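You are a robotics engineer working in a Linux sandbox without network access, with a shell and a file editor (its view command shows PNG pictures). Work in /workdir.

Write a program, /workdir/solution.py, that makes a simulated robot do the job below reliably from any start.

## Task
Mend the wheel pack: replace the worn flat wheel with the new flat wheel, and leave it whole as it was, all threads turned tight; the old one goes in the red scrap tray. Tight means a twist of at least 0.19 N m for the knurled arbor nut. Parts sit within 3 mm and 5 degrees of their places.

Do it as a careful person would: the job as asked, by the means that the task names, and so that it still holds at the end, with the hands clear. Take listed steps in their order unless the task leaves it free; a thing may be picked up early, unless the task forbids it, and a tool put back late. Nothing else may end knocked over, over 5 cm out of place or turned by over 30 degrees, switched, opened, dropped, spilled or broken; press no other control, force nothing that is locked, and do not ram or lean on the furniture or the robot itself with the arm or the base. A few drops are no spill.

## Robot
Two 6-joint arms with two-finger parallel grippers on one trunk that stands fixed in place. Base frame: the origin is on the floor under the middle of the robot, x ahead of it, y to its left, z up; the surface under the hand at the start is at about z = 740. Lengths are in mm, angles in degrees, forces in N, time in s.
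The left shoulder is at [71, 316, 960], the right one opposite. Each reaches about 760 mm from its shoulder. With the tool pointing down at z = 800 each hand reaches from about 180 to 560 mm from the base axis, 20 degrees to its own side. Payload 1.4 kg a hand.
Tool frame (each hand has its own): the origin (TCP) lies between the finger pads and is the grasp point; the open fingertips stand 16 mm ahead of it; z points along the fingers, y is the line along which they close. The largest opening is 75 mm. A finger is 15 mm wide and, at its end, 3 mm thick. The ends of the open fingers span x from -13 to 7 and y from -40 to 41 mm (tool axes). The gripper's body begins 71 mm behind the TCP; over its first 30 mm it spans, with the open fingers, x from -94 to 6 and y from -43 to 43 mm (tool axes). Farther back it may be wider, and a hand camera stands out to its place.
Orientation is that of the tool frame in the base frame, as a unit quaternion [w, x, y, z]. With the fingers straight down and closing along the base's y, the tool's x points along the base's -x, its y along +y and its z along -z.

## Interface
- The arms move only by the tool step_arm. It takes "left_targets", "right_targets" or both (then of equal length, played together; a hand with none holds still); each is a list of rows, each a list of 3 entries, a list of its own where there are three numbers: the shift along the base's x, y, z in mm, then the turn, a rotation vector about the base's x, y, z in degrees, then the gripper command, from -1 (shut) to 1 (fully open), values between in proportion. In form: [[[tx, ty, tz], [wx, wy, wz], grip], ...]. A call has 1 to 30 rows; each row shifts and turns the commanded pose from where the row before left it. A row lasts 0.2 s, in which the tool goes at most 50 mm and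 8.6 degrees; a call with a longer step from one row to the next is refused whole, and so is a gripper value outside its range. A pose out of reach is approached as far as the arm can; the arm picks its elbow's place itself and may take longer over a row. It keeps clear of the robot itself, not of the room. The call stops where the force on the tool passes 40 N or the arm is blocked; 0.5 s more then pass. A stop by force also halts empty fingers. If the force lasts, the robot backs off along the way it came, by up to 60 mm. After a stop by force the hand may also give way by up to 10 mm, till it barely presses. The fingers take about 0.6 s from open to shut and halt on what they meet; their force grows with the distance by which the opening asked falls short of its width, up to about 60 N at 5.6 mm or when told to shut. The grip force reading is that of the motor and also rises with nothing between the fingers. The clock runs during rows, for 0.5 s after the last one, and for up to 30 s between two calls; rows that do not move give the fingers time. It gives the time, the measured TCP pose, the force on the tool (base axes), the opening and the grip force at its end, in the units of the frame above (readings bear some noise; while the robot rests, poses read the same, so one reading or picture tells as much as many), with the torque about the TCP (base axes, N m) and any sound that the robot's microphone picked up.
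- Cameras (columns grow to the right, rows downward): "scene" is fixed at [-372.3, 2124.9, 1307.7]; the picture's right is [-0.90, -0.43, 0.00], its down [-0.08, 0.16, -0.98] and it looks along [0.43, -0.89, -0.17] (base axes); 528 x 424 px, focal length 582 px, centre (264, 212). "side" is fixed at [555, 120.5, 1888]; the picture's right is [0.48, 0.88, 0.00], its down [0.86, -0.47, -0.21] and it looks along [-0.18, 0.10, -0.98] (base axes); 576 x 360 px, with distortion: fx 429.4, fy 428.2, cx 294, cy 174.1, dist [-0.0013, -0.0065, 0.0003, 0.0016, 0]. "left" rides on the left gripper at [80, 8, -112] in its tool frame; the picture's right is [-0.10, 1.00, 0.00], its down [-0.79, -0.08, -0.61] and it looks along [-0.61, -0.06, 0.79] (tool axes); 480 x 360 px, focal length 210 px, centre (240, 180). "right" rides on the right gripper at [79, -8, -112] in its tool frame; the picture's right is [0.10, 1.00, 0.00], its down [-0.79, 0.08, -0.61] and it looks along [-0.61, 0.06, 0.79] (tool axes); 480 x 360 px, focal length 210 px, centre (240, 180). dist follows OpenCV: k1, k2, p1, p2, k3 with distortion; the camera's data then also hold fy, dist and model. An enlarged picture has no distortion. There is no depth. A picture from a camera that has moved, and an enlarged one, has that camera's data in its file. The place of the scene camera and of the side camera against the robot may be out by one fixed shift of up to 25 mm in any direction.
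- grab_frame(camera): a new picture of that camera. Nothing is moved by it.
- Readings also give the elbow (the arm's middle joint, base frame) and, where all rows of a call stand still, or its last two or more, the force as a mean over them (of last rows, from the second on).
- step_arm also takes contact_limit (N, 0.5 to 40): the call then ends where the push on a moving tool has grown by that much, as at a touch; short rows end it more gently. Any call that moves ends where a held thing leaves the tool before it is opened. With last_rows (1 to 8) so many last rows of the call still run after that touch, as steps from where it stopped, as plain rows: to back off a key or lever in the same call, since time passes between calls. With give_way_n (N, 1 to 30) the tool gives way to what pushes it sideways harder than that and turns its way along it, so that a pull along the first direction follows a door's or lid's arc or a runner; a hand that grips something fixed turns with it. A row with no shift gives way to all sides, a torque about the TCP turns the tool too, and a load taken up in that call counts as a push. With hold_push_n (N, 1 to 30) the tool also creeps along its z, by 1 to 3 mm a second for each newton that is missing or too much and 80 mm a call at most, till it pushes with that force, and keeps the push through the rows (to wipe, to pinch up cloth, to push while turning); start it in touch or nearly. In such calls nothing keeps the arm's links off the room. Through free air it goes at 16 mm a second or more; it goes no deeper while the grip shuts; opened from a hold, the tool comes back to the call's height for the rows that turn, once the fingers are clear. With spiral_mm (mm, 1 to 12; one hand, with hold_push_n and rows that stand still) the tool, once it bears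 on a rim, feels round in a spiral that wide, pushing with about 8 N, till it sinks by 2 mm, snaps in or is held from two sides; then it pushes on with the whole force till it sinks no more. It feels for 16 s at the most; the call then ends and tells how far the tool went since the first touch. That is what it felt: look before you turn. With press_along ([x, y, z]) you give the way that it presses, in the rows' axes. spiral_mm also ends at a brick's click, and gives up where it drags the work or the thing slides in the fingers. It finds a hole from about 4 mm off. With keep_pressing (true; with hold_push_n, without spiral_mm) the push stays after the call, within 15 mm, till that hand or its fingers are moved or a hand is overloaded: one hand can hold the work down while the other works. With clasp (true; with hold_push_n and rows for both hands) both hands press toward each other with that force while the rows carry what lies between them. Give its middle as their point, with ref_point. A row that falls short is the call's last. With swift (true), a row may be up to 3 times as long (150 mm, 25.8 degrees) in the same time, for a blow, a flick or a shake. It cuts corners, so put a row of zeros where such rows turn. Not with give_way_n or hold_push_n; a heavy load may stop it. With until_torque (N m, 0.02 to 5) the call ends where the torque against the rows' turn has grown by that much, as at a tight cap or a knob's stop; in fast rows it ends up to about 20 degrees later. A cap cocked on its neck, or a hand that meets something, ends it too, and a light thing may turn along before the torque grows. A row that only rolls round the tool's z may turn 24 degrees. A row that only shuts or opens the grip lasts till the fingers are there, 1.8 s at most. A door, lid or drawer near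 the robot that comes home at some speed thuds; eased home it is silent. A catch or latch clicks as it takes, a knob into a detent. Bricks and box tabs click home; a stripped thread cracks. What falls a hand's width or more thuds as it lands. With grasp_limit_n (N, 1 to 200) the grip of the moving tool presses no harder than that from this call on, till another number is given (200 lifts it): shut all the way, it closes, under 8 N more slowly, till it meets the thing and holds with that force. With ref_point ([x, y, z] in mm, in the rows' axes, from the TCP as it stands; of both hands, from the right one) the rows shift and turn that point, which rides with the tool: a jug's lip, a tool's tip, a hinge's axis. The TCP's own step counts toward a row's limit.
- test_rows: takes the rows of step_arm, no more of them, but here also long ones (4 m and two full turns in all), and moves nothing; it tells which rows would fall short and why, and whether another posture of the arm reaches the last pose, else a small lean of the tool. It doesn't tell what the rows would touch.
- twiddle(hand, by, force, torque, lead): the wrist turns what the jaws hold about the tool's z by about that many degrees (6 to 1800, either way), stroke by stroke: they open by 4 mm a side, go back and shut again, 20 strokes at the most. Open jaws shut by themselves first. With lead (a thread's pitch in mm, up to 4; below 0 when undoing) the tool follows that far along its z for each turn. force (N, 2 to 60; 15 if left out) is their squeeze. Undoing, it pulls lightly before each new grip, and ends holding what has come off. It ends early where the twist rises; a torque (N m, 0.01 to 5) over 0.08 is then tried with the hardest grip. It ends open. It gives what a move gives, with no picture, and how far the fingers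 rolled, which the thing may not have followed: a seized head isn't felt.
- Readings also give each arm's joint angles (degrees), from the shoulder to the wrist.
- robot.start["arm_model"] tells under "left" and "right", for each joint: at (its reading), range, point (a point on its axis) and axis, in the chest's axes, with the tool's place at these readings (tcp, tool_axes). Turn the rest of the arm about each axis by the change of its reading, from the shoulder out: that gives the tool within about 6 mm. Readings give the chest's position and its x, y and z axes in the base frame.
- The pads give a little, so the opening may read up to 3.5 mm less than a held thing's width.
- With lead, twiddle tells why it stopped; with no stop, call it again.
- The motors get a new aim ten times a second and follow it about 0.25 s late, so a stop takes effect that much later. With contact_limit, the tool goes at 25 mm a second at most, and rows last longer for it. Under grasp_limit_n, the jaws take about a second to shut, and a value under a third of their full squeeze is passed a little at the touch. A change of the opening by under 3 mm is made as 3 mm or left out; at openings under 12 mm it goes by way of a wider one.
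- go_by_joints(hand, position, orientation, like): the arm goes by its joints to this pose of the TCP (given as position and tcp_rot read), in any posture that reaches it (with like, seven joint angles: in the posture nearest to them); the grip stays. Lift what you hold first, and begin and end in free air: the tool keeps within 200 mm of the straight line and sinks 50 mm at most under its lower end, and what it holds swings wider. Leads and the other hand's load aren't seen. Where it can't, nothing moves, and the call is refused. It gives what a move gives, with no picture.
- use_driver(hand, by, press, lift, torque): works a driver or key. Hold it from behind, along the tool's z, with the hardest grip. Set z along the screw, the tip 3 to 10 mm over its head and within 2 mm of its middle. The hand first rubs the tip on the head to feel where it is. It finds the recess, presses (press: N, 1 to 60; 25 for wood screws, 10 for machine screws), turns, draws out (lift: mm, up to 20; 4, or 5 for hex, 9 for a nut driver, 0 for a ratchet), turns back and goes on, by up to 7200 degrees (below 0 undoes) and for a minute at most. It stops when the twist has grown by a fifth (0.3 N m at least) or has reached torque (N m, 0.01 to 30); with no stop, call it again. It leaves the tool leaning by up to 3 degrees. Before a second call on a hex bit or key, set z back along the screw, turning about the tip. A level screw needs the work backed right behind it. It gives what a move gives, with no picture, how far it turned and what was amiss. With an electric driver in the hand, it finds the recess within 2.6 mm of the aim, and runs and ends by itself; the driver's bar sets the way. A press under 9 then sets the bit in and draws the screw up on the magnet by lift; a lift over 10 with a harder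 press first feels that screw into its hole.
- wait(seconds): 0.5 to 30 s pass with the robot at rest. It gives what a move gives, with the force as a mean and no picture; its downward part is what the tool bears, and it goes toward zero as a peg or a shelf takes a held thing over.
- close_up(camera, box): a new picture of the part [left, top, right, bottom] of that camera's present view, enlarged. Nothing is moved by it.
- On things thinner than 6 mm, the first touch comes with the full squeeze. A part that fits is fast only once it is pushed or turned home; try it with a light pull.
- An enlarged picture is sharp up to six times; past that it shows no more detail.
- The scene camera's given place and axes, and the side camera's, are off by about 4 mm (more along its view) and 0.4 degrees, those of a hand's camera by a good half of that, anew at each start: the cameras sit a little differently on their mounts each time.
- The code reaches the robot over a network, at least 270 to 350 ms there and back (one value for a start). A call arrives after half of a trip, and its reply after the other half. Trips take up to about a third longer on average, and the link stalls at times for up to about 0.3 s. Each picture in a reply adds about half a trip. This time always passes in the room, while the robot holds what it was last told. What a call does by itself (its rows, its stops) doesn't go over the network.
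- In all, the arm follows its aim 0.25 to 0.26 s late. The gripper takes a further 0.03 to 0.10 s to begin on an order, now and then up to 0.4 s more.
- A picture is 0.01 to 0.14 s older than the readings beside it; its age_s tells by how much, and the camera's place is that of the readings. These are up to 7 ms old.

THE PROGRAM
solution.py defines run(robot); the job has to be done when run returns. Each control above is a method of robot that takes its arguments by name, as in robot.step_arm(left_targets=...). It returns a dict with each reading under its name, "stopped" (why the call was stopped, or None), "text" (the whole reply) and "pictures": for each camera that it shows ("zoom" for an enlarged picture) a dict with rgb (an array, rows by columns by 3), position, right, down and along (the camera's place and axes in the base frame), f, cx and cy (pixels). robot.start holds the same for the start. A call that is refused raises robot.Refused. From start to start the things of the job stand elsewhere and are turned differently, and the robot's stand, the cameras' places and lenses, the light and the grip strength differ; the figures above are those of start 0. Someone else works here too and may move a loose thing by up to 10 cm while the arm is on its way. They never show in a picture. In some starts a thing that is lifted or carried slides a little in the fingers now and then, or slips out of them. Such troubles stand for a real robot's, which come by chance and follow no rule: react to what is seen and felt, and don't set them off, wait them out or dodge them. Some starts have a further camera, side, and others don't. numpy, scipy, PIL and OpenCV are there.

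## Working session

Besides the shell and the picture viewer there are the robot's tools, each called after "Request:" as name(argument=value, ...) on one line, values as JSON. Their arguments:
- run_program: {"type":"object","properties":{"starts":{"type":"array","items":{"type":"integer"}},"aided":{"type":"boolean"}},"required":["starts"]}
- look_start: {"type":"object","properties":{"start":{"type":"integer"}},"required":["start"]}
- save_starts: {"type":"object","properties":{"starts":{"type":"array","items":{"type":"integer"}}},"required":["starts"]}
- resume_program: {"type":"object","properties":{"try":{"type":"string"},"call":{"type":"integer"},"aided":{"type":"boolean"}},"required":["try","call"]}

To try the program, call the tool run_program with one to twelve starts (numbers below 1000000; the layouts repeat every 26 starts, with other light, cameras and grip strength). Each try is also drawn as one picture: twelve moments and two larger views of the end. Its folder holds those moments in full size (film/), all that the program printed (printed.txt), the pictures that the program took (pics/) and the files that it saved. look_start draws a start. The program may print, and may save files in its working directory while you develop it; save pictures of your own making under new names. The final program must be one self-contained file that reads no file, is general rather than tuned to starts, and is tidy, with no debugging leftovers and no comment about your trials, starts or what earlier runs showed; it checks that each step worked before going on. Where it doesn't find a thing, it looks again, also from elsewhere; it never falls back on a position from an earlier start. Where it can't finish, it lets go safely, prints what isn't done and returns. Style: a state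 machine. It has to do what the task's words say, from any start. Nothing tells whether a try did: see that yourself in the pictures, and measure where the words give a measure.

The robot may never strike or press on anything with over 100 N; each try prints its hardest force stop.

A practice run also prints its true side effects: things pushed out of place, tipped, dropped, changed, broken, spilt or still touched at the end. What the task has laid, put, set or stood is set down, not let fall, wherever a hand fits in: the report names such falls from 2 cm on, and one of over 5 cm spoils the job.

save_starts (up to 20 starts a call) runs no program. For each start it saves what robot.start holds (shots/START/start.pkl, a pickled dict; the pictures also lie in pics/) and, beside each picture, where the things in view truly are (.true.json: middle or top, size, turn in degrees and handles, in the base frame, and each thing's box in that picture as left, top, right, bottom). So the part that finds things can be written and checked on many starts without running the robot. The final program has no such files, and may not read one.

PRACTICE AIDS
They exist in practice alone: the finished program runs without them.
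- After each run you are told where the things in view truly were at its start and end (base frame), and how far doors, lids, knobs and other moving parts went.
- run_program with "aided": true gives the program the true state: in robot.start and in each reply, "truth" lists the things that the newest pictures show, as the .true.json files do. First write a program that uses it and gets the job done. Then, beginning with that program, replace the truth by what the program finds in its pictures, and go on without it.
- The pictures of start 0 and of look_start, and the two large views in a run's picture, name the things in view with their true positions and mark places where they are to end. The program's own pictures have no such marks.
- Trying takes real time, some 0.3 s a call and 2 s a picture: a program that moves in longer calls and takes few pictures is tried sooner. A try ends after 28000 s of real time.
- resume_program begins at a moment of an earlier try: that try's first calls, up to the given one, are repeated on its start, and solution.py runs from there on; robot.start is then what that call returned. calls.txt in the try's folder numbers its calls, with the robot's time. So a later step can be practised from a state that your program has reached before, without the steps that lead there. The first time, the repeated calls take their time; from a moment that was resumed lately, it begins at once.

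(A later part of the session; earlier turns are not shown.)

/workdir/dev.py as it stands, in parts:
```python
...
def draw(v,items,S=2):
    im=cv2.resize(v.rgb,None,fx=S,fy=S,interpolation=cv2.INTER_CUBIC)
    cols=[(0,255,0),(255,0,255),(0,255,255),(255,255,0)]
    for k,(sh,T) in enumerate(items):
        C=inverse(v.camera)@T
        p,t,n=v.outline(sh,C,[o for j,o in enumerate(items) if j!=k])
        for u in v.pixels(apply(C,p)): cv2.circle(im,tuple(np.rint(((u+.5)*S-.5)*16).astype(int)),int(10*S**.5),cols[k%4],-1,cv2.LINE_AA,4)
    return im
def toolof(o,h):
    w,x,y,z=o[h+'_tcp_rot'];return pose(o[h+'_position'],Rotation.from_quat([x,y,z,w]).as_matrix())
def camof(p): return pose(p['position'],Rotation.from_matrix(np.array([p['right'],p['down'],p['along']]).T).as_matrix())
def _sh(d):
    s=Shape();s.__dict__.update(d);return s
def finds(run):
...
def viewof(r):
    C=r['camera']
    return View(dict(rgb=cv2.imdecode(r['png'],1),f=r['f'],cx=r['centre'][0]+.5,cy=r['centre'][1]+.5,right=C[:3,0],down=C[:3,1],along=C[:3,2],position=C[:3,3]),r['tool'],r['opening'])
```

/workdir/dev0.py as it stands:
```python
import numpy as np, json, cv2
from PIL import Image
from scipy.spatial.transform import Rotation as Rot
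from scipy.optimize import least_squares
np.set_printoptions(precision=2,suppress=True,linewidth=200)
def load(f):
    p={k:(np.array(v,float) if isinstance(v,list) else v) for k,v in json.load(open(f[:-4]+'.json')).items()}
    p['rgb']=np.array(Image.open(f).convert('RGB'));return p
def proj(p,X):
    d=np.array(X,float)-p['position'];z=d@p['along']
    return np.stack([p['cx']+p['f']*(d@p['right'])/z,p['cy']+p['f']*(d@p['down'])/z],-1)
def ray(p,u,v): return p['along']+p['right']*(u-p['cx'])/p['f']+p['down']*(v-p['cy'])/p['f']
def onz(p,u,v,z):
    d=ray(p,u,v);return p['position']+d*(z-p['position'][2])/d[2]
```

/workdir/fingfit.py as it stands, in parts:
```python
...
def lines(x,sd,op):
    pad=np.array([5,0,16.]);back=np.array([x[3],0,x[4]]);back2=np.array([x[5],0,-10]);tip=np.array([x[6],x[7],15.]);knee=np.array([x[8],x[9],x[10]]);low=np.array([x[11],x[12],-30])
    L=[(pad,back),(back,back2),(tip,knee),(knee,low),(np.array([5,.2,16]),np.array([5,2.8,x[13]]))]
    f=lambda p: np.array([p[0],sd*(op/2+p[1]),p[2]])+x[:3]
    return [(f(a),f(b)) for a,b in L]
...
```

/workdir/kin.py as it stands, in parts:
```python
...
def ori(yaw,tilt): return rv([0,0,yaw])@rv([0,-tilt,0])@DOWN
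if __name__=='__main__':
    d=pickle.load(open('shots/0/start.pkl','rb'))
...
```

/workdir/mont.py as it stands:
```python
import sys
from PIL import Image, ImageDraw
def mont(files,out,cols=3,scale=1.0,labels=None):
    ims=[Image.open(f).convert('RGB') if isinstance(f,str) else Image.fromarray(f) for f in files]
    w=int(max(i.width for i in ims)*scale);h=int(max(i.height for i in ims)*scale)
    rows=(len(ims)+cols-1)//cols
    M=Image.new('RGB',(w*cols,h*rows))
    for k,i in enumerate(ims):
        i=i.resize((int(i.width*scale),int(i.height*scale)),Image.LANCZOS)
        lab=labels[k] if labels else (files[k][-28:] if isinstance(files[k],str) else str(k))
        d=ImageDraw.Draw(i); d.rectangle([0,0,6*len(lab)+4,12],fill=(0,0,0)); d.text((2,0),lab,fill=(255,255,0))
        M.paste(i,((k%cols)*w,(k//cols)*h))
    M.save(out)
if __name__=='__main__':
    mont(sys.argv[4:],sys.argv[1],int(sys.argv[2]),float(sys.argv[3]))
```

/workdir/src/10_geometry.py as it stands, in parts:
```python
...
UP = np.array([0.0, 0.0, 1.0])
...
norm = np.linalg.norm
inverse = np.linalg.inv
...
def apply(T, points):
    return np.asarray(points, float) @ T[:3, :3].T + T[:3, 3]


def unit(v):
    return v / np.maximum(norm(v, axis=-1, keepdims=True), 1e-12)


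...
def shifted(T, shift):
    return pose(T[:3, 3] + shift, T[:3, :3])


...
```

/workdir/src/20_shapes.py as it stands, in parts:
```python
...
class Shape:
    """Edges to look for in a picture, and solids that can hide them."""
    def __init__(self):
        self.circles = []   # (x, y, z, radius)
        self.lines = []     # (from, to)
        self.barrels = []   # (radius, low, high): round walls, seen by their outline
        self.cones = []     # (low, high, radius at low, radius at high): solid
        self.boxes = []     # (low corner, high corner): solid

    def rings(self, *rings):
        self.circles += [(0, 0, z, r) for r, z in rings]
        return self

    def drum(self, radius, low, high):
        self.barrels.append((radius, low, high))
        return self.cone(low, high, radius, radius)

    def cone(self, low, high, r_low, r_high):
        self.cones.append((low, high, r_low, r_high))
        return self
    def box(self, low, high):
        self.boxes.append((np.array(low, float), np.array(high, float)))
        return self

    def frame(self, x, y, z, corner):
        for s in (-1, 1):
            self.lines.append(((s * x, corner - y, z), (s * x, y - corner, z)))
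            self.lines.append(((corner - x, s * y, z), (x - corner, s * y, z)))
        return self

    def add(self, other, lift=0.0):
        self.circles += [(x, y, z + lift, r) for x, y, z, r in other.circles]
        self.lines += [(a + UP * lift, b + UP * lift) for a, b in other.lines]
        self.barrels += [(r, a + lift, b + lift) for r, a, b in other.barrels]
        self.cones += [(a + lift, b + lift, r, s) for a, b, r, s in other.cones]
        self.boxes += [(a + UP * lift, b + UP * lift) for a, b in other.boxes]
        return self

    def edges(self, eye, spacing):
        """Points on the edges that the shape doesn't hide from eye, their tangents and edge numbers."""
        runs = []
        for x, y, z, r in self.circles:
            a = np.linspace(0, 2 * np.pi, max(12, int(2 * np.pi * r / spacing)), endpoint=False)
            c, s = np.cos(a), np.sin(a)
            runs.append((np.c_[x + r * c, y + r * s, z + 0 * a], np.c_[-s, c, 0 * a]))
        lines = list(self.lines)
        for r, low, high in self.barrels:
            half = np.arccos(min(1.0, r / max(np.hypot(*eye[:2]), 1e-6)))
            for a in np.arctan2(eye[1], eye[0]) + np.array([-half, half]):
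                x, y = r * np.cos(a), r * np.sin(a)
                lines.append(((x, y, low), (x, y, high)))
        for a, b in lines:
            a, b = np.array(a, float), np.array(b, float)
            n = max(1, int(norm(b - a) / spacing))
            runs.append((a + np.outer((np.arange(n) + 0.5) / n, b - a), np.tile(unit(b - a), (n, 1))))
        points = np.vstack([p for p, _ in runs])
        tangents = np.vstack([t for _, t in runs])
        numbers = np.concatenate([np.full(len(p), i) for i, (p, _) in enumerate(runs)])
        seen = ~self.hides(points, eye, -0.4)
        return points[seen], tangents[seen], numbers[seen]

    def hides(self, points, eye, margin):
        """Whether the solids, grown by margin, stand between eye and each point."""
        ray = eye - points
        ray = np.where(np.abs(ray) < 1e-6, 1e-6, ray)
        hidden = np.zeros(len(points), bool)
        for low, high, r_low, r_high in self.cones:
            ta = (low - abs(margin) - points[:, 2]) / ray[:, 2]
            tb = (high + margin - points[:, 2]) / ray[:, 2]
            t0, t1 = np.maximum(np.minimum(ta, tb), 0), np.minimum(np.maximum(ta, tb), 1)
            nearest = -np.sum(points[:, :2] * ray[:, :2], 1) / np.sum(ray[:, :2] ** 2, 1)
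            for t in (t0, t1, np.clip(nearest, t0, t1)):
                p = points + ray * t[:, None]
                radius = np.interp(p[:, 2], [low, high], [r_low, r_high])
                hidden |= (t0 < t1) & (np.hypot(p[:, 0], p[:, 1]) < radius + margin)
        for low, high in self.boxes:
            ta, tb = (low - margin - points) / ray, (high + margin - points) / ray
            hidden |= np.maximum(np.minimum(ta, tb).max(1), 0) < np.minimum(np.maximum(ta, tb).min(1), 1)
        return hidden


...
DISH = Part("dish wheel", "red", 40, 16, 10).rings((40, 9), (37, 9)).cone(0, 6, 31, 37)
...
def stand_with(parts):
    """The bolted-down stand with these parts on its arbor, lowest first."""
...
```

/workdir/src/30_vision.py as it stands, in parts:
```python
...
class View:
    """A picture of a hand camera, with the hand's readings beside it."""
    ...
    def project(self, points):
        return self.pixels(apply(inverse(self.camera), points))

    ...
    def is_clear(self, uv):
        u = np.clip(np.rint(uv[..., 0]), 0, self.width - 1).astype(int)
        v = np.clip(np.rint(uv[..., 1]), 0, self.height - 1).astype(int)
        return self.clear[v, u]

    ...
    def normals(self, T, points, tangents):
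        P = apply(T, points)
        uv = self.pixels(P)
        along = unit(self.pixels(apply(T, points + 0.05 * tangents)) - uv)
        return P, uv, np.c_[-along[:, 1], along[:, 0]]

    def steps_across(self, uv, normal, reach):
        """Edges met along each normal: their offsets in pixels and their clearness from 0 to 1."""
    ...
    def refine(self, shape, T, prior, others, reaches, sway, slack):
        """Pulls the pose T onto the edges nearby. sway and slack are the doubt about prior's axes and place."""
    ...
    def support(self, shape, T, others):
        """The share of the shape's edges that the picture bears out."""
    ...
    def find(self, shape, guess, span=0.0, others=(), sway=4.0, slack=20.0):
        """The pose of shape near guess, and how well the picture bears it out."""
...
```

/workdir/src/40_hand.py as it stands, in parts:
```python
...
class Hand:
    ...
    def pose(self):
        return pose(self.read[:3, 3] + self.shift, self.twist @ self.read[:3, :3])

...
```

View /workdir/v/a.png

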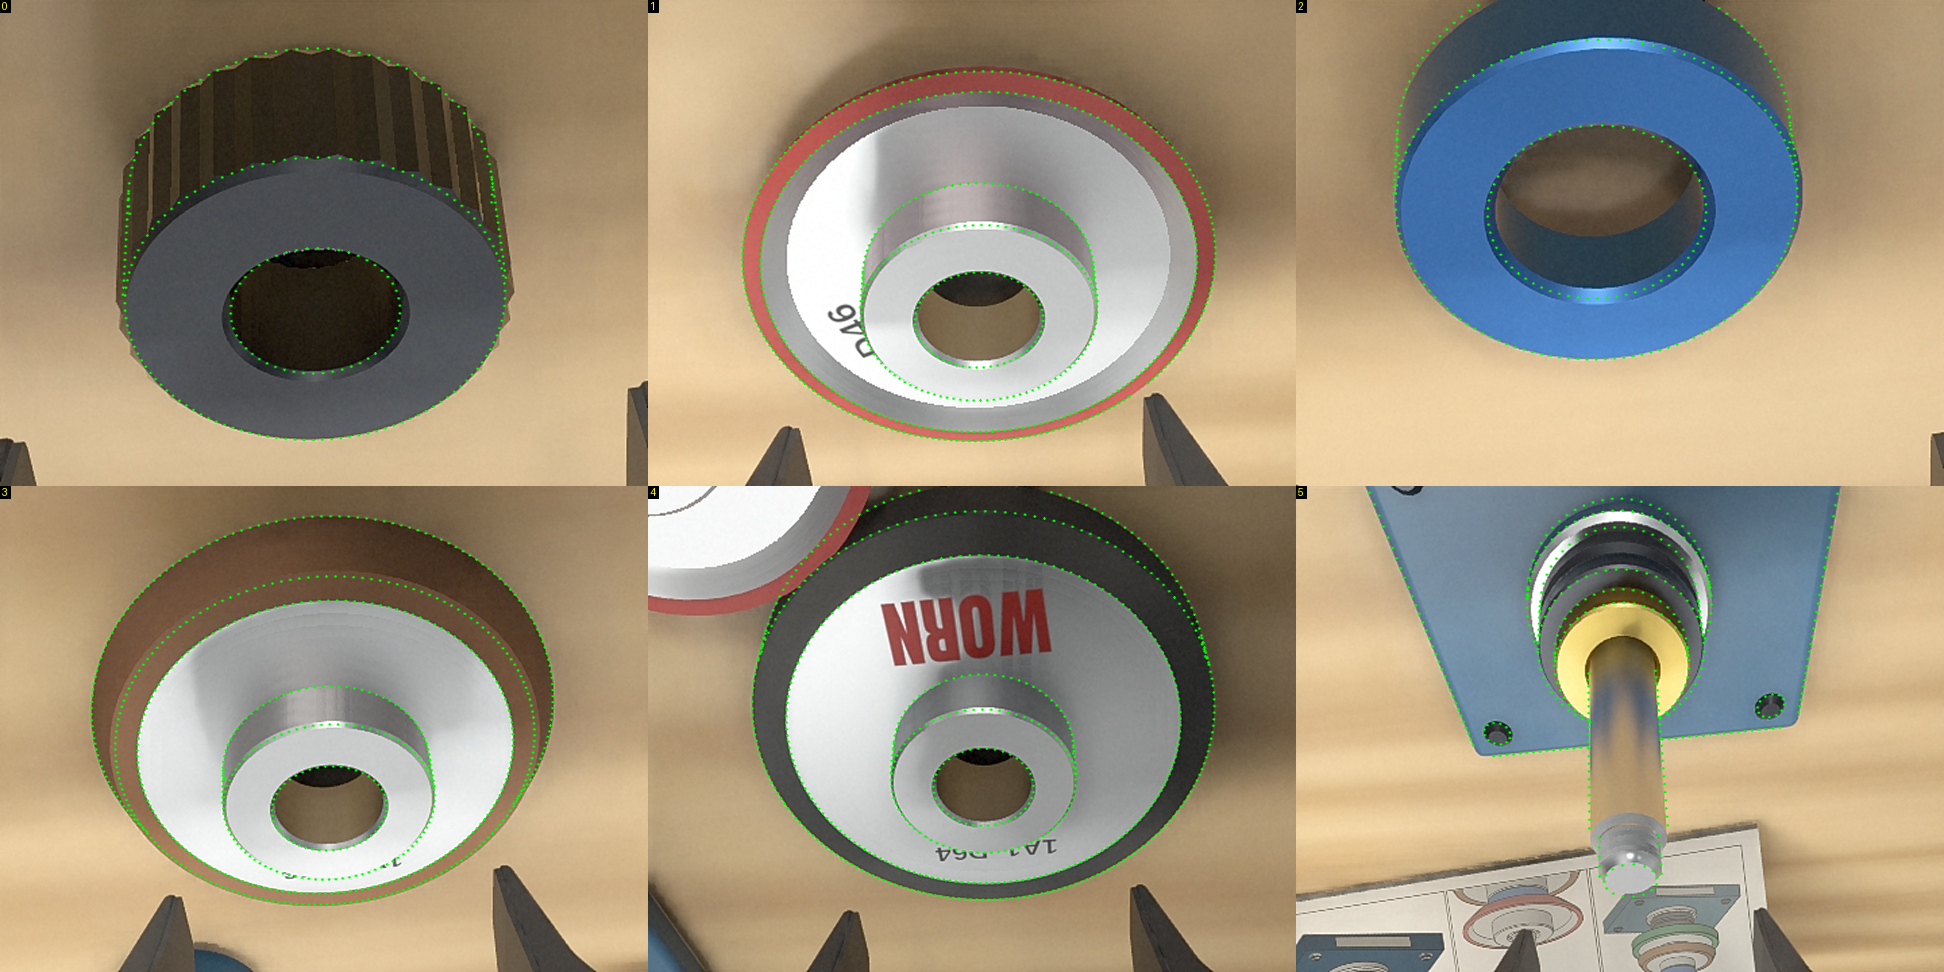

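```bash
cd /workdir; python3 - <<'E'
from dev import *
ims=[]
for n,sh,T0,W,H in [(259,stand_with([]),pose([553,315,740]),35,128),(203,DISH,pose([420,434,740]),44,30)]:
    p=load(f'runs/007_start4/pics/{n}_zoom.png');v=View(p,pose([0,0,5000]),0);v.clear[3:-3,3:-3]=True
    T=T0
    for k in range(2): T,s=v.find(sh,T,15,sway=.3,slack=5)
    print(T[:3,3],s)
    A=T[:3,3];h=A-v.camera[:3,3];h[2]=0;h=unit(h);r=np.array([h[1],-h[0],0])
    S=6;xs=(np.arange(2*W*S))/S-W;zs=H-np.arange((H+12)*S)/S
    uv=v.project(A+xs[None,:,None]*r+zs[:,None,None]*UP).astype(np.float32)
    im=cv2.remap(p['rgb'],uv,None,cv2.INTER_CUBIC);im=(255*(im/255.)**.55).astype(np.uint8);o=im.copy()
    for z in range(0,H,10):
        cv2.line(o,(0,(H-z)*S),(2000,(H-z)*S),(0,255,255),1);cv2.putText(im,str(z),(0,(H-z)*S),0,.5,(0,0,255),2)
    for x in range(-60,61,10): cv2.line(o,((x+W)*S,0),((x+W)*S,2000),(0,255,255),1)
    ims.append(cv2.addWeighted(im,.6,o,.4,0))
mont(ims,'v/a.png',2)
E
```

```text
[555.03 304.58 754.02] 0.6209231239096814
[420. 434. 740.] 0.0
```

View /workdir/v/a.png

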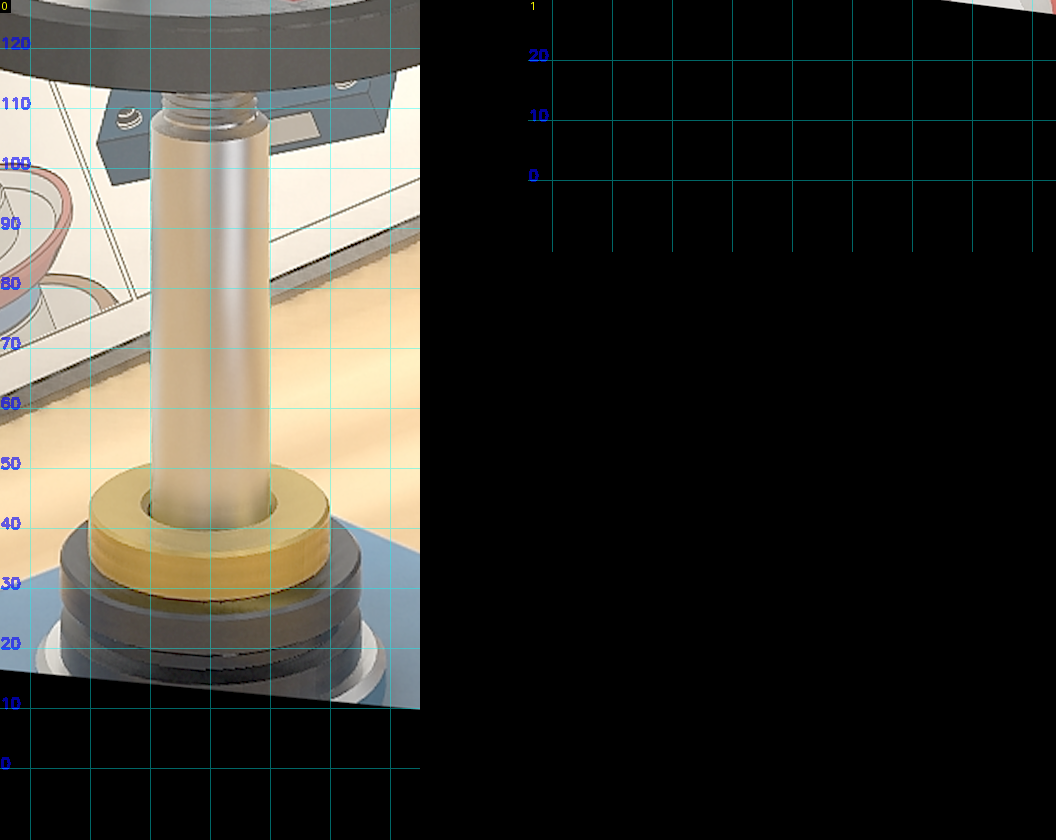

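```bash
cd /workdir; python3 - <<'E'
f='/workdir/src/20_shapes.py';s=open(f).read()
s=s.replace("# (low, high, radius at low, radius at high): solid","# (low, high, radius at low, radius at high, radius of the bore): solid")
s=s.replace('''    def drum(self, radius, low, high):
        self.barrels.append((radius, low, high))
        return self.cone(low, high, radius, radius)

    def cone(self, low, high, r_low, r_high):
        self.cones.append((low, high, r_low, r_high))''','''    def drum(self, radius, low, high, bore=0.0):
        self.barrels.append((radius, low, high))
        return self.cone(low, high, radius, radius, bore)

    def cone(self, low, high, r_low, r_high, bore=0.0):
        self.cones.append((low, high, r_low, r_high, bore))''')
s=s.replace("self.cones += [(a + lift, b + lift, r, s) for a, b, r, s in other.cones]","self.cones += [(a + lift, b + lift, *radii) for a, b, *radii in other.cones]")
s=s.replace("for low, high, r_low, r_high in self.cones:","for low, high, r_low, r_high, bore in self.cones:")
s=s.replace('''            for t in (t0, t1, np.clip(nearest, t0, t1)):
                p = points + ray * t[:, None]
                radius = np.interp(p[:, 2], [low, high], [r_low, r_high])
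                hidden |= (t0 < t1) & (np.hypot(p[:, 0], p[:, 1]) < radius + margin)
''','''            p = points + ray * np.array([t0, t1, np.clip(nearest, t0, t1)])[..., None]
            r, wall = np.hypot(p[..., 0], p[..., 1]), np.interp(p[..., 2], [low, high], [r_low, r_high])
            hidden |= (t0 < t1) & (r < wall + margin).any(0) & (r > bore - margin).any(0)
''')
open(f,'w').write(s)
E
cat > bundle.py <<'E'
from dev import *
import dev
P0=dict(c=.8,b=10.5,cb=.9,fi=43,fh=10,bt=40.5,bi=36,bh=8,bz=.3,dh=9,di=37,df=33,dz=6,dl=39.8,dlz=8,nr=18.6,nt=17.8,nz=15.2,nb=8.4,nc=.9,nl=.6,nw=18.9,
 px=54.5,py=64.5,pz=11.3,qx=54.6,qy=64.6,qz=.8,bx=43,by=53,br=5,boz=12.2,btr=3,btz=15,cr=29,cz=18,ct=27.5,ctz=20,cl=12,fr=25,fz=35,ft=24,sh=107,top=121,tr=6.3,th=7.7)
def build(p):
    def boss(s,H,h,free=False):
        return s.rings((p['b']+p['cb'],H),(p['b'],H-p['cb']),(p['b'],p['cb']),(20-p['c'],H),(20,H-p['c']),(20,H-h+(p['c'] if free else 0))).drum(20,H-h,H,p['b'])
    S={}
    S['w']=boss(Shape(),21,21-p['fh']).rings((50,0),(50,p['fh']),(p['fi'],p['fh'])).drum(50,0,p['fh'],p['b'])
    S['b']=boss(Shape(),18,18-p['bh']).rings((45,p['bz']),(p['bt'],p['bh']),(p['bi'],p['bh'])).cone(0,p['bh'],45,p['bt'],p['b'])
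    S['s']=boss(Shape(),10,10,True)
    S['d']=boss(Shape(),16,16-p['dz']).rings((40,p['dh']),(p['di'],p['dh']),(p['df'],p['dz']),(p['dl'],p['dlz'])).cone(0,p['dz'],31,37,p['b']).cone(p['dz'],p['dh'],37,40,37)
    S['n']=Shape().rings((p['nr'],p['nl']),(p['nr'],p['nz']),(p['nt'],16),(p['nb']+p['nc'],16),(p['nb'],16-p['nc'])).drum(p['nw'],1,15,p['nb']);S['n'].cones=[(0,16,p['nr'],p['nr'],p['nb'])]
    def stand(parts,lift=0):
        st=Shape().frame(p['px'],p['py'],p['pz'],6).frame(p['qx'],p['qy'],p['qz'],6).box((-p['px'],-p['py'],0),(p['px'],p['py'],p['pz']))
        for x in(-1,1):
            for y in(-1,1): st.circles+=[(x*p['bx'],y*p['by'],p['boz'],p['br']),(x*p['bx'],y*p['by'],p['btz'],p['btr'])]
        st.rings((p['cr'],p['cl']),(p['cr'],p['cz']),(p['ct'],p['ctz']),(p['fr'],p['ctz']),(p['fr'],p['fz']),(p['ft'],36)).drum(p['cr'],12,p['cz']).drum(p['fr'],p['ctz'],p['fz'])
        st.add(boss(Shape(),8,8,True),36);z=44
        for k in parts:
            st.add(S[k],z+(lift if k=='n' else 0));z+=dict(w=21,b=18,s=10,d=16,n=16)[k]
        st.drum(10,44,p['sh']).drum(p['th'],109,p['top']-1.5).rings((p['tr'],p['top']),(10,p['sh']))
        return st
    return lambda k: S[k] if k in S else stand(k[1:].replace('N','n'),9 if 'N' in k else 0)
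if __name__=='__main__':
    OBS=[]
    F=finds('007_start4')
    for r in F:
        n=r['n']
        if n==3: continue
        k=min(4,(n-5)//21)
        if r['name']=='stand': key='S'+'wbsdN'[:5-k-(1 if 'others' in r['k'] or n==112 else 0)]
        else: key='ndsbw'[k]
        OBS.append([viewof(r),key,r['T'],r['k'].get('others',[]),n])
    F=finds('006_start4')
    for r in F[1:3]: OBS.append([viewof(r),'Swbsdn',r['T'],[],r['n']])
    B=build(P0)
    d=pickle.load(open('shots/4/start.pkl','rb'));M=inverse(toolof(d,'left'))@camof(d['pictures']['left'])
    for f,key,X in [('003_start4/pics/001_zoom','Swbsdn',(553,315)),('003_start4/pics/003_zoom','Swbsdn',(553,315)),('003_start4/pics/002_zoom','w',(484,-94)),('003_start4/pics/004_zoom','w',(484,-94)),('007_start4/pics/217_zoom','Swb',(553,315)),('007_start4/pics/196_zoom','Swbs',(553,315)),('007_start4/pics/271_zoom','S',(553,315)),('007_start4/pics/224_zoom','s',(479,177)),('007_start4/pics/245_zoom','b',(397,224)),('006_start4/pics/156_zoom','SwbsdN',(553,315)),('004_start4/pics/072_zoom','Swbsdn',(553,315)),('004_start4/pics/071_zoom','Swbsdn',(553,315)),('004_start4/pics/076_zoom','Swbsdn',(553,315))]:
        v=View(load(f'runs/{f}.png'),pose([0,0,5000]),0);v.clear[3:-3,3:-3]=True;T=pose([*X,740])
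        if v.height>400: T=shifted(T,[2,-10,14])
        for k in range(2): T,s=v.find(B(key),T,12,sway=.3 if v.width>500 else 4,slack=5)
        OBS.append([v,key,T,[],f[:3]+f[-8:-5]])
    names=list(P0);p=dict(P0)
    for it,reach in enumerate((8,6,5,4,3,3,3,3)):
        B=build(p);BP=[build(dict(p,**{k:p[k]+1e-5})) for k in names]
        H=np.eye(len(names))/.3**2;gr=np.array([P0[k]-p[k] for k in names])/.3**2
        for o in OBS:
            v,key,W,others,n=o;sh=B(key);T=inverse(v.camera)@W;T=v.refine(sh,T,T,others,(reach,reach),.3 if v.width>500 else 4,20);o[2]=v.camera@T
            eye=inverse(T)[:3,3];sp=np.clip(5*norm(eye)/v.f,1,4)*1.000123
            def alledges(s):
                s=dev._sh(s.__dict__);s.cones=[];s.boxes=[];return s.edges(eye,sp)
            pts,tan,_=alledges(sh);P,uv,nm=v.normals(T,pts,tan);keep=~sh.hides(pts,eye,-.4)&v.is_clear(uv)
            for ot,wh in others:
                back=inverse(wh)@v.camera;keep&=~ot.hides(apply(back,P),back[:3,3],1) if len(ot.cones[0])==5 else ~dev._sh(dict(ot.__dict__,cones=[c+(0,) for c in ot.cones])).hides(apply(back,P),back[:3,3],1)
            P,uv,nm=P[keep],uv[keep],nm[keep];off,st=v.steps_across(uv,nm,reach);pull=st*np.exp(-.5*(off/(.35*reach))**2);j=pull.argmax(1);r=np.arange(len(j));e,w=off[r,j],pull[r,j]
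            g=v.f/P[:,2:]*np.c_[nm,-np.sum(nm*P[:,:2],1)/P[:,2]];J=np.c_[g,np.radians(np.cross(P-T[:3,3],g))]
            K=np.array([np.sum(((alledges(b(key))[0]-pts)[keep]/1e-5)@T[:3,:3].T*g,1) for b in BP]).T
            A=np.linalg.inv((J.T*w)@J+np.eye(6)*.05);C=(K.T*w)@J
            H+=(K.T*w)@K-C@A@C.T;gr+=K.T@(w*e)-C@A@(J.T@(w*e))
        dx=np.linalg.solve(H,gr)
        for k,x in zip(names,dx): p[k]+=x
    print({k:round(float(x),2) for k,x in p.items()})
    B=build(p);print([(n,key,round(v.support(B(key),inverse(v.camera)@W,o),2)) for v,key,W,o,n in OBS])
    pickle.dump(p,open('bundle.pkl','wb'))
    ims=[]
    for v,key,W,o,n in OBS:
        if (n,key) in [(23,'n'),(44,'d'),(58,'s'),(16,'n'),(112,'S'),(100,'S')]:
            v.rgb=(255*(v.rgb/255.)**.7).astype(np.uint8);ims.append(draw(v,[(B(key),W)]+list(o),1.2))
    mont(ims,'v/a.png',3)
E
sed -i "s/s=Shape();s.__dict__.update(d);return s/s=Shape();s.__dict__.update(d);s.cones=[tuple(c)+(0,)*(5-len(c)) for c in s.cones];return s/" dev.py
time python3 bundle.py
```

```text
{'c': 0.67, 'b': 10.2, 'cb': 1.03, 'fi': 43.06, 'fh': 9.76, 'bt': 40.92, 'bi': 35.98, 'bh': 7.97, 'bz': 0.02, 'dh': 8.78, 'di': 36.96, 'df': 32.95, 'dz': 5.82, 'dl': 40.02, 'dlz': 8.74, 'nr': 18.74, 'nt': 18.01, 'nz': 15.13, 'nb': 8.24, 'nc': 0.64, 'nl': 1.13, 'nw': 18.89, 'px': 54.13, 'py': 64.28, 'pz': 12.3, 'qx': 54.92, 'qy': 65.21, 'qz': 1.9, 'bx': 42.17, 'by': 52.12, 'br': 5.41, 'boz': 13.94, 'btr': 3.26, 'btz': 16.55, 'cr': 28.99, 'cz': 18.2, 'ct': 27.54, 'ctz': 19.91, 'cl': 13.69, 'fr': 24.99, 'fz': 35.3, 'ft': 24.41, 'sh': 107.11, 'top': 119.09, 'tr': 6.17, 'th': 7.79}
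[(5, 'SwbsdN', 0.79), (7, 'SwbsdN', 0.77), (9, 'SwbsdN', 0.77), (12, 'SwbsdN', 0.77), (16, 'n', 0.79), (16, 'Swbsd', 0.81), (23, 'n', 0.87), (28, 'Swbsd', 0.79), (30, 'Swbsd', 0.79), (33, 'Swbsd', 0.78), (37, 'd', 0.79), (37, 'Swbs', 0.8), (44, 'd', 0.9), (49, 'Swbs', 0.81), (51, 'Swbs', 0.8), (54, 'Swbs', 0.8), (58, 's', 0.87), (58, 'Swb', 0.81), (65, 's', 0.88), (70, 'Swb', 0.78), (72, 'Swb', 0.78), (75, 'Swb', 0.77), (79, 'b', 0.79), (79, 'Sw', 0.85), (86, 'b', 0.87), (91, 'Sw', 0.78), (93, 'Sw', 0.77), (96, 'Sw', 0.79), (100, 'w', 0.77), (100, 'S', 0.78), (107, 'w', 0.83), (112, 'S', 0.78), (4, 'Swbsdn', 0.82), (6, 'Swbsdn', 0.79), ('003001', 'Swbsdn', 0.74), ('003003', 'Swbsdn', 0.8), ('003002', 'w', 0.86), ('003004', 'w', 0.84), ('007217', 'Swb', 0.81), ('007196', 'Swbs', 0.8), ('007271', 'S', 0.85), ('007224', 's', 0.86), ('007245', 'b', 0.85), ('006156', 'SwbsdN', 0.74), ('004072', 'Swbsdn', 0.84), ('004071', 'Swbsdn', 0.79), ('004076', 'Swbsdn', 0.82)]
real	0m44.890s
user	1m12.729s
sys	0m0.185s
```

View /workdir/v/a.png

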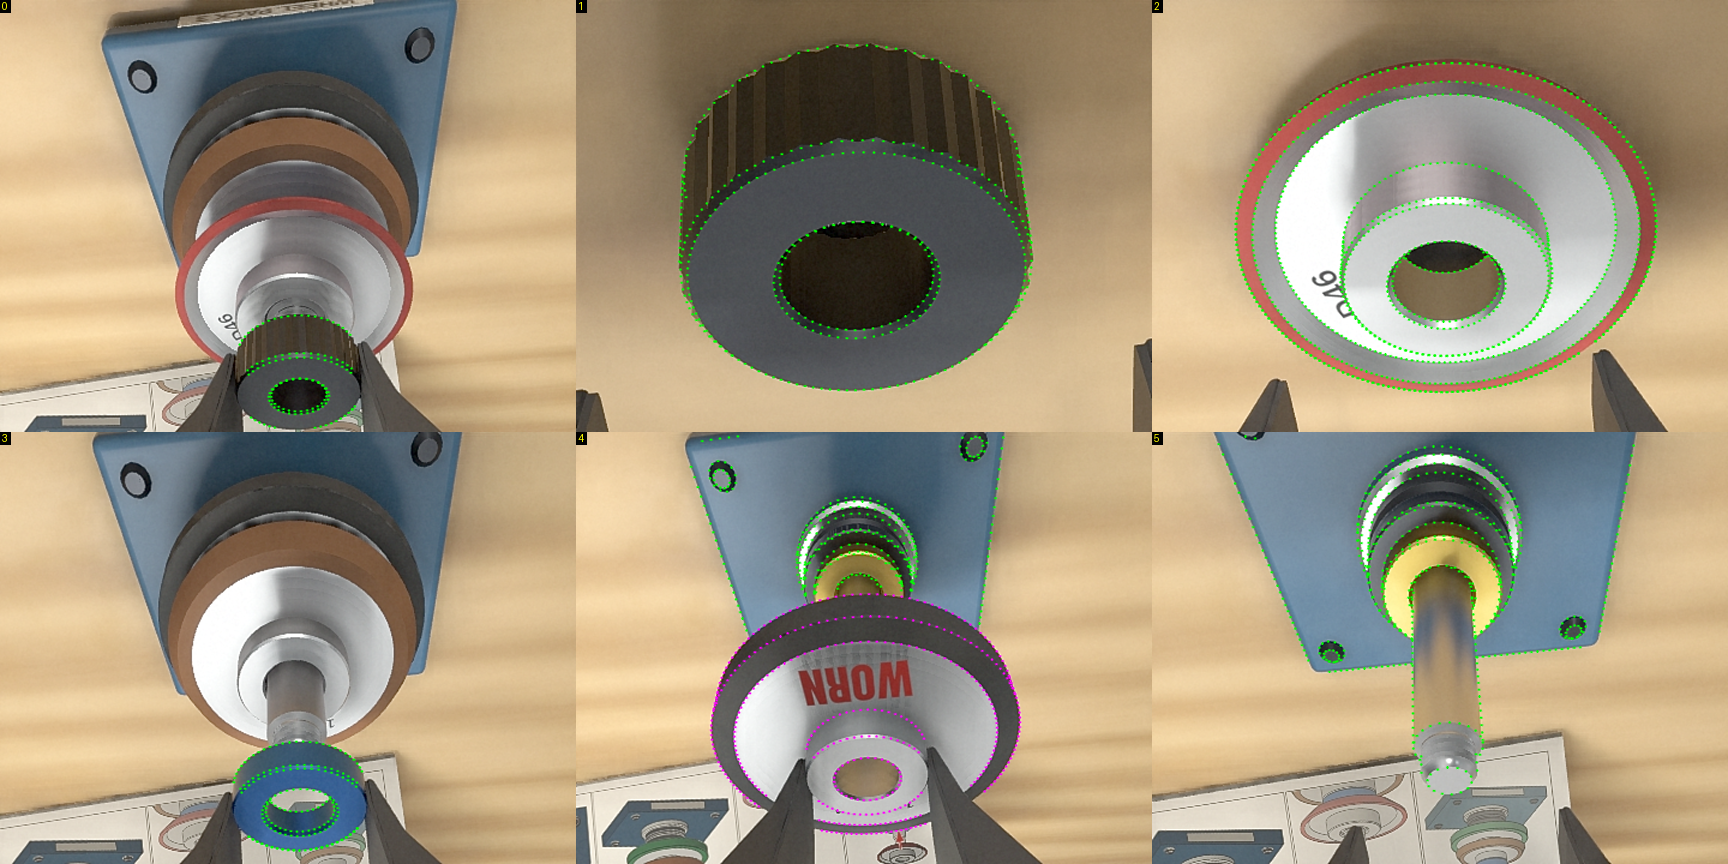

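```bash
cd /workdir; python3 - <<'E'
f='/workdir/src/20_shapes.py';s=open(f).read()
s=s.replace("self.barrels = []   # (radius, low, high): round walls, seen by their outline","self.barrels = []   # (from, to, radius): round faces, seen by their outline")
s=s.replace("self.barrels.append((radius, low, high))","self.barrels.append((UP * low, UP * high, radius))")
s=s.replace("self.barrels += [(r, a + lift, b + lift) for r, a, b in other.barrels]","self.barrels += [(a + UP * lift, b + UP * lift, r) for a, b, r in other.barrels]")
s=s.replace('''        for r, low, high in self.barrels:
            half = np.arccos(min(1.0, r / max(np.hypot(*eye[:2]), 1e-6)))
            for a in np.arctan2(eye[1], eye[0]) + np.array([-half, half]):
                x, y = r * np.cos(a), r * np.sin(a)
                lines.append(((x, y, low), (x, y, high)))
''','''        for a, b, r in self.barrels:
            across = np.cross(unit(b - a), eye - a)
            toward = min(1.0, r / max(norm(across), 1e-6))
            for side in (-1, 1):
                out = r * (toward * unit(np.cross(across, b - a)) + side * np.sqrt(1 - toward ** 2) * unit(across))
                lines.append((a + out, b + out))
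''')
s=s.replace('''    def frame(self, x, y, z, corner):
        for s in (-1, 1):
            self.lines.append(((s * x, corner - y, z), (s * x, y - corner, z)))
            self.lines.append(((corner - x, s * y, z), (x - corner, s * y, z)))
        return self
''','''    def frame(self, x, y, z, corner, radius):
        """Four rounded edges that run round a rectangle, without its corners."""
        for s in (-1, 1):
            self.barrels.append((np.array([s * x, corner - y, z]), np.array([s * x, y - corner, z]), radius))
            self.barrels.append((np.array([corner - x, s * y, z]), np.array([x - corner, s * y, z]), radius))
        return self
''')
open(f,'w').write(s)
f='bundle.py';s=open(f).read()
s=s.replace("st=Shape().frame(p['px'],p['py'],p['pz'],6).frame(p['qx'],p['qy'],p['qz'],6).box((-p['px'],-p['py'],0),(p['px'],p['py'],p['pz']))","R=p['qz'];st=Shape().frame(p['px']-R,p['py']-R,p['pz']-R,3,R).frame(p['px']-R,p['py']-R,R,3,R).box((-54.3,-64.3,.7),(54.3,64.3,13.3))")
s=s.replace("def build(p):","P0.update(b=10.3,cb=.9,bt=41,bz=0,dl=38,dlz=4.5,nr=18.7,nt=18,nb=8.3,nc=.7,nl=.8,px=55,py=65,pz=14,qz=3,bx=42,by=52,br=5.5,boz=14,btr=3.3,btz=16.6,cl=14,cz=18.4,fz=35.3,ft=24.3,top=119,tr=6.2,th=7.8)\ndef build(p):")
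s=s.replace("(8,6,5,4,3,3,3,3)","(4,4,3,3,3,3,3,3)").replace(",(p['dl'],p['dlz'])","")
open(f,'w').write(s)
E
python3 bundle.py
```

```text
{'c': 0.66, 'b': 10.21, 'cb': 1.03, 'fi': 43.06, 'fh': 9.8, 'bt': 40.94, 'bi': 36.0, 'bh': 7.97, 'bz': -0.0, 'dh': 8.79, 'di': 36.99, 'df': 32.97, 'dz': 5.8, 'dl': 38.0, 'dlz': 4.5, 'nr': 18.71, 'nt': 18.0, 'nz': 15.13, 'nb': 8.24, 'nc': 0.63, 'nl': 1.13, 'nw': 18.9, 'px': 54.81, 'py': 64.69, 'pz': 13.23, 'qx': 54.6, 'qy': 64.6, 'qz': 2.64, 'bx': 42.12, 'by': 52.07, 'br': 5.45, 'boz': 14.19, 'btr': 3.26, 'btz': 16.63, 'cr': 29.0, 'cz': 18.25, 'ct': 27.54, 'ctz': 19.94, 'cl': 13.86, 'fr': 24.99, 'fz': 35.31, 'ft': 24.41, 'sh': 107.07, 'top': 119.01, 'tr': 6.17, 'th': 7.8}
[(5, 'SwbsdN', 0.79), (7, 'SwbsdN', 0.78), (9, 'SwbsdN', 0.78), (12, 'SwbsdN', 0.78), (16, 'n', 0.79), (16, 'Swbsd', 0.82), (23, 'n', 0.87), (28, 'Swbsd', 0.79), (30, 'Swbsd', 0.8), (33, 'Swbsd', 0.79), (37, 'd', 0.79), (37, 'Swbs', 0.81), (44, 'd', 0.89), (49, 'Swbs', 0.81), (51, 'Swbs', 0.81), (54, 'Swbs', 0.8), (58, 's', 0.87), (58, 'Swb', 0.81), (65, 's', 0.88), (70, 'Swb', 0.78), (72, 'Swb', 0.78), (75, 'Swb', 0.77), (79, 'b', 0.79), (79, 'Sw', 0.86), (86, 'b', 0.87), (91, 'Sw', 0.77), (93, 'Sw', 0.75), (96, 'Sw', 0.77), (100, 'w', 0.77), (100, 'S', 0.78), (107, 'w', 0.83), (112, 'S', 0.78), (4, 'Swbsdn', 0.82), (6, 'Swbsdn', 0.8), ('003001', 'Swbsdn', 0.76), ('003003', 'Swbsdn', 0.8), ('003002', 'w', 0.86), ('003004', 'w', 0.84), ('007217', 'Swb', 0.81), ('007196', 'Swbs', 0.8), ('007271', 'S', 0.84), ('007224', 's', 0.86), ('007245', 'b', 0.85), ('006156', 'SwbsdN', 0.73), ('004072', 'Swbsdn', 0.82), ('004071', 'Swbsdn', 0.79), ('004076', 'Swbsdn', 0.82)]Traceback (most recent call last):
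  File "/workdir/bundle.py", line 70, in <module>
    v.rgb=(255*(v.rgb/255.)**.7).astype(np.uint8);ims.append(draw(v,[(B(key),W)]+list(o),1.2))
                                                             ~~~~^^^^^^^^^^^^^^^^^^^^^^^^^^^^
  File "/workdir/dev.py", line 12, in draw
    p,t,n=v.outline(sh,C,[o for j,o in enumerate(items) if j!=k])
          ~~~~~~~~~^^^^^^^^^^^^^^^^^^^^^^^^^^^^^^^^^^^^^^^^^^^^^^
  File "/workdir/src/30_vision.py", line 52, in outline
    points, tangents, numbers = shape.edges(eye, np.clip(5 * norm(eye) / self.f, 1.0, 4.0))
                                ~~~~~~~~~~~^^^^^^^^^^^^^^^^^^^^^^^^^^^^^^^^^^^^^^^^^^^^^^^^
  File "/workdir/src/20_shapes.py", line 55, in edges
    across = np.cross(unit(b - a), eye - a)
                      ~~~~^^^^^^^
  File "/workdir/src/10_geometry.py", line 42, in unit
    return v / np.maximum(norm(v, axis=-1, keepdims=True), 1e-12)
                          ~~~~^^^^^^^^^^^^^^^^^^^^^^^^^^^
    return sqrt(add.reduce(s, axis=axis, keepdims=keepdims))
                ~~~~~~~~~~^^^^^^^^^^^^^^^^^^^^^^^^^^^^^^^^^
numpy.exceptions.AxisError: axis -1 is out of bounds for array of dimension 0
```

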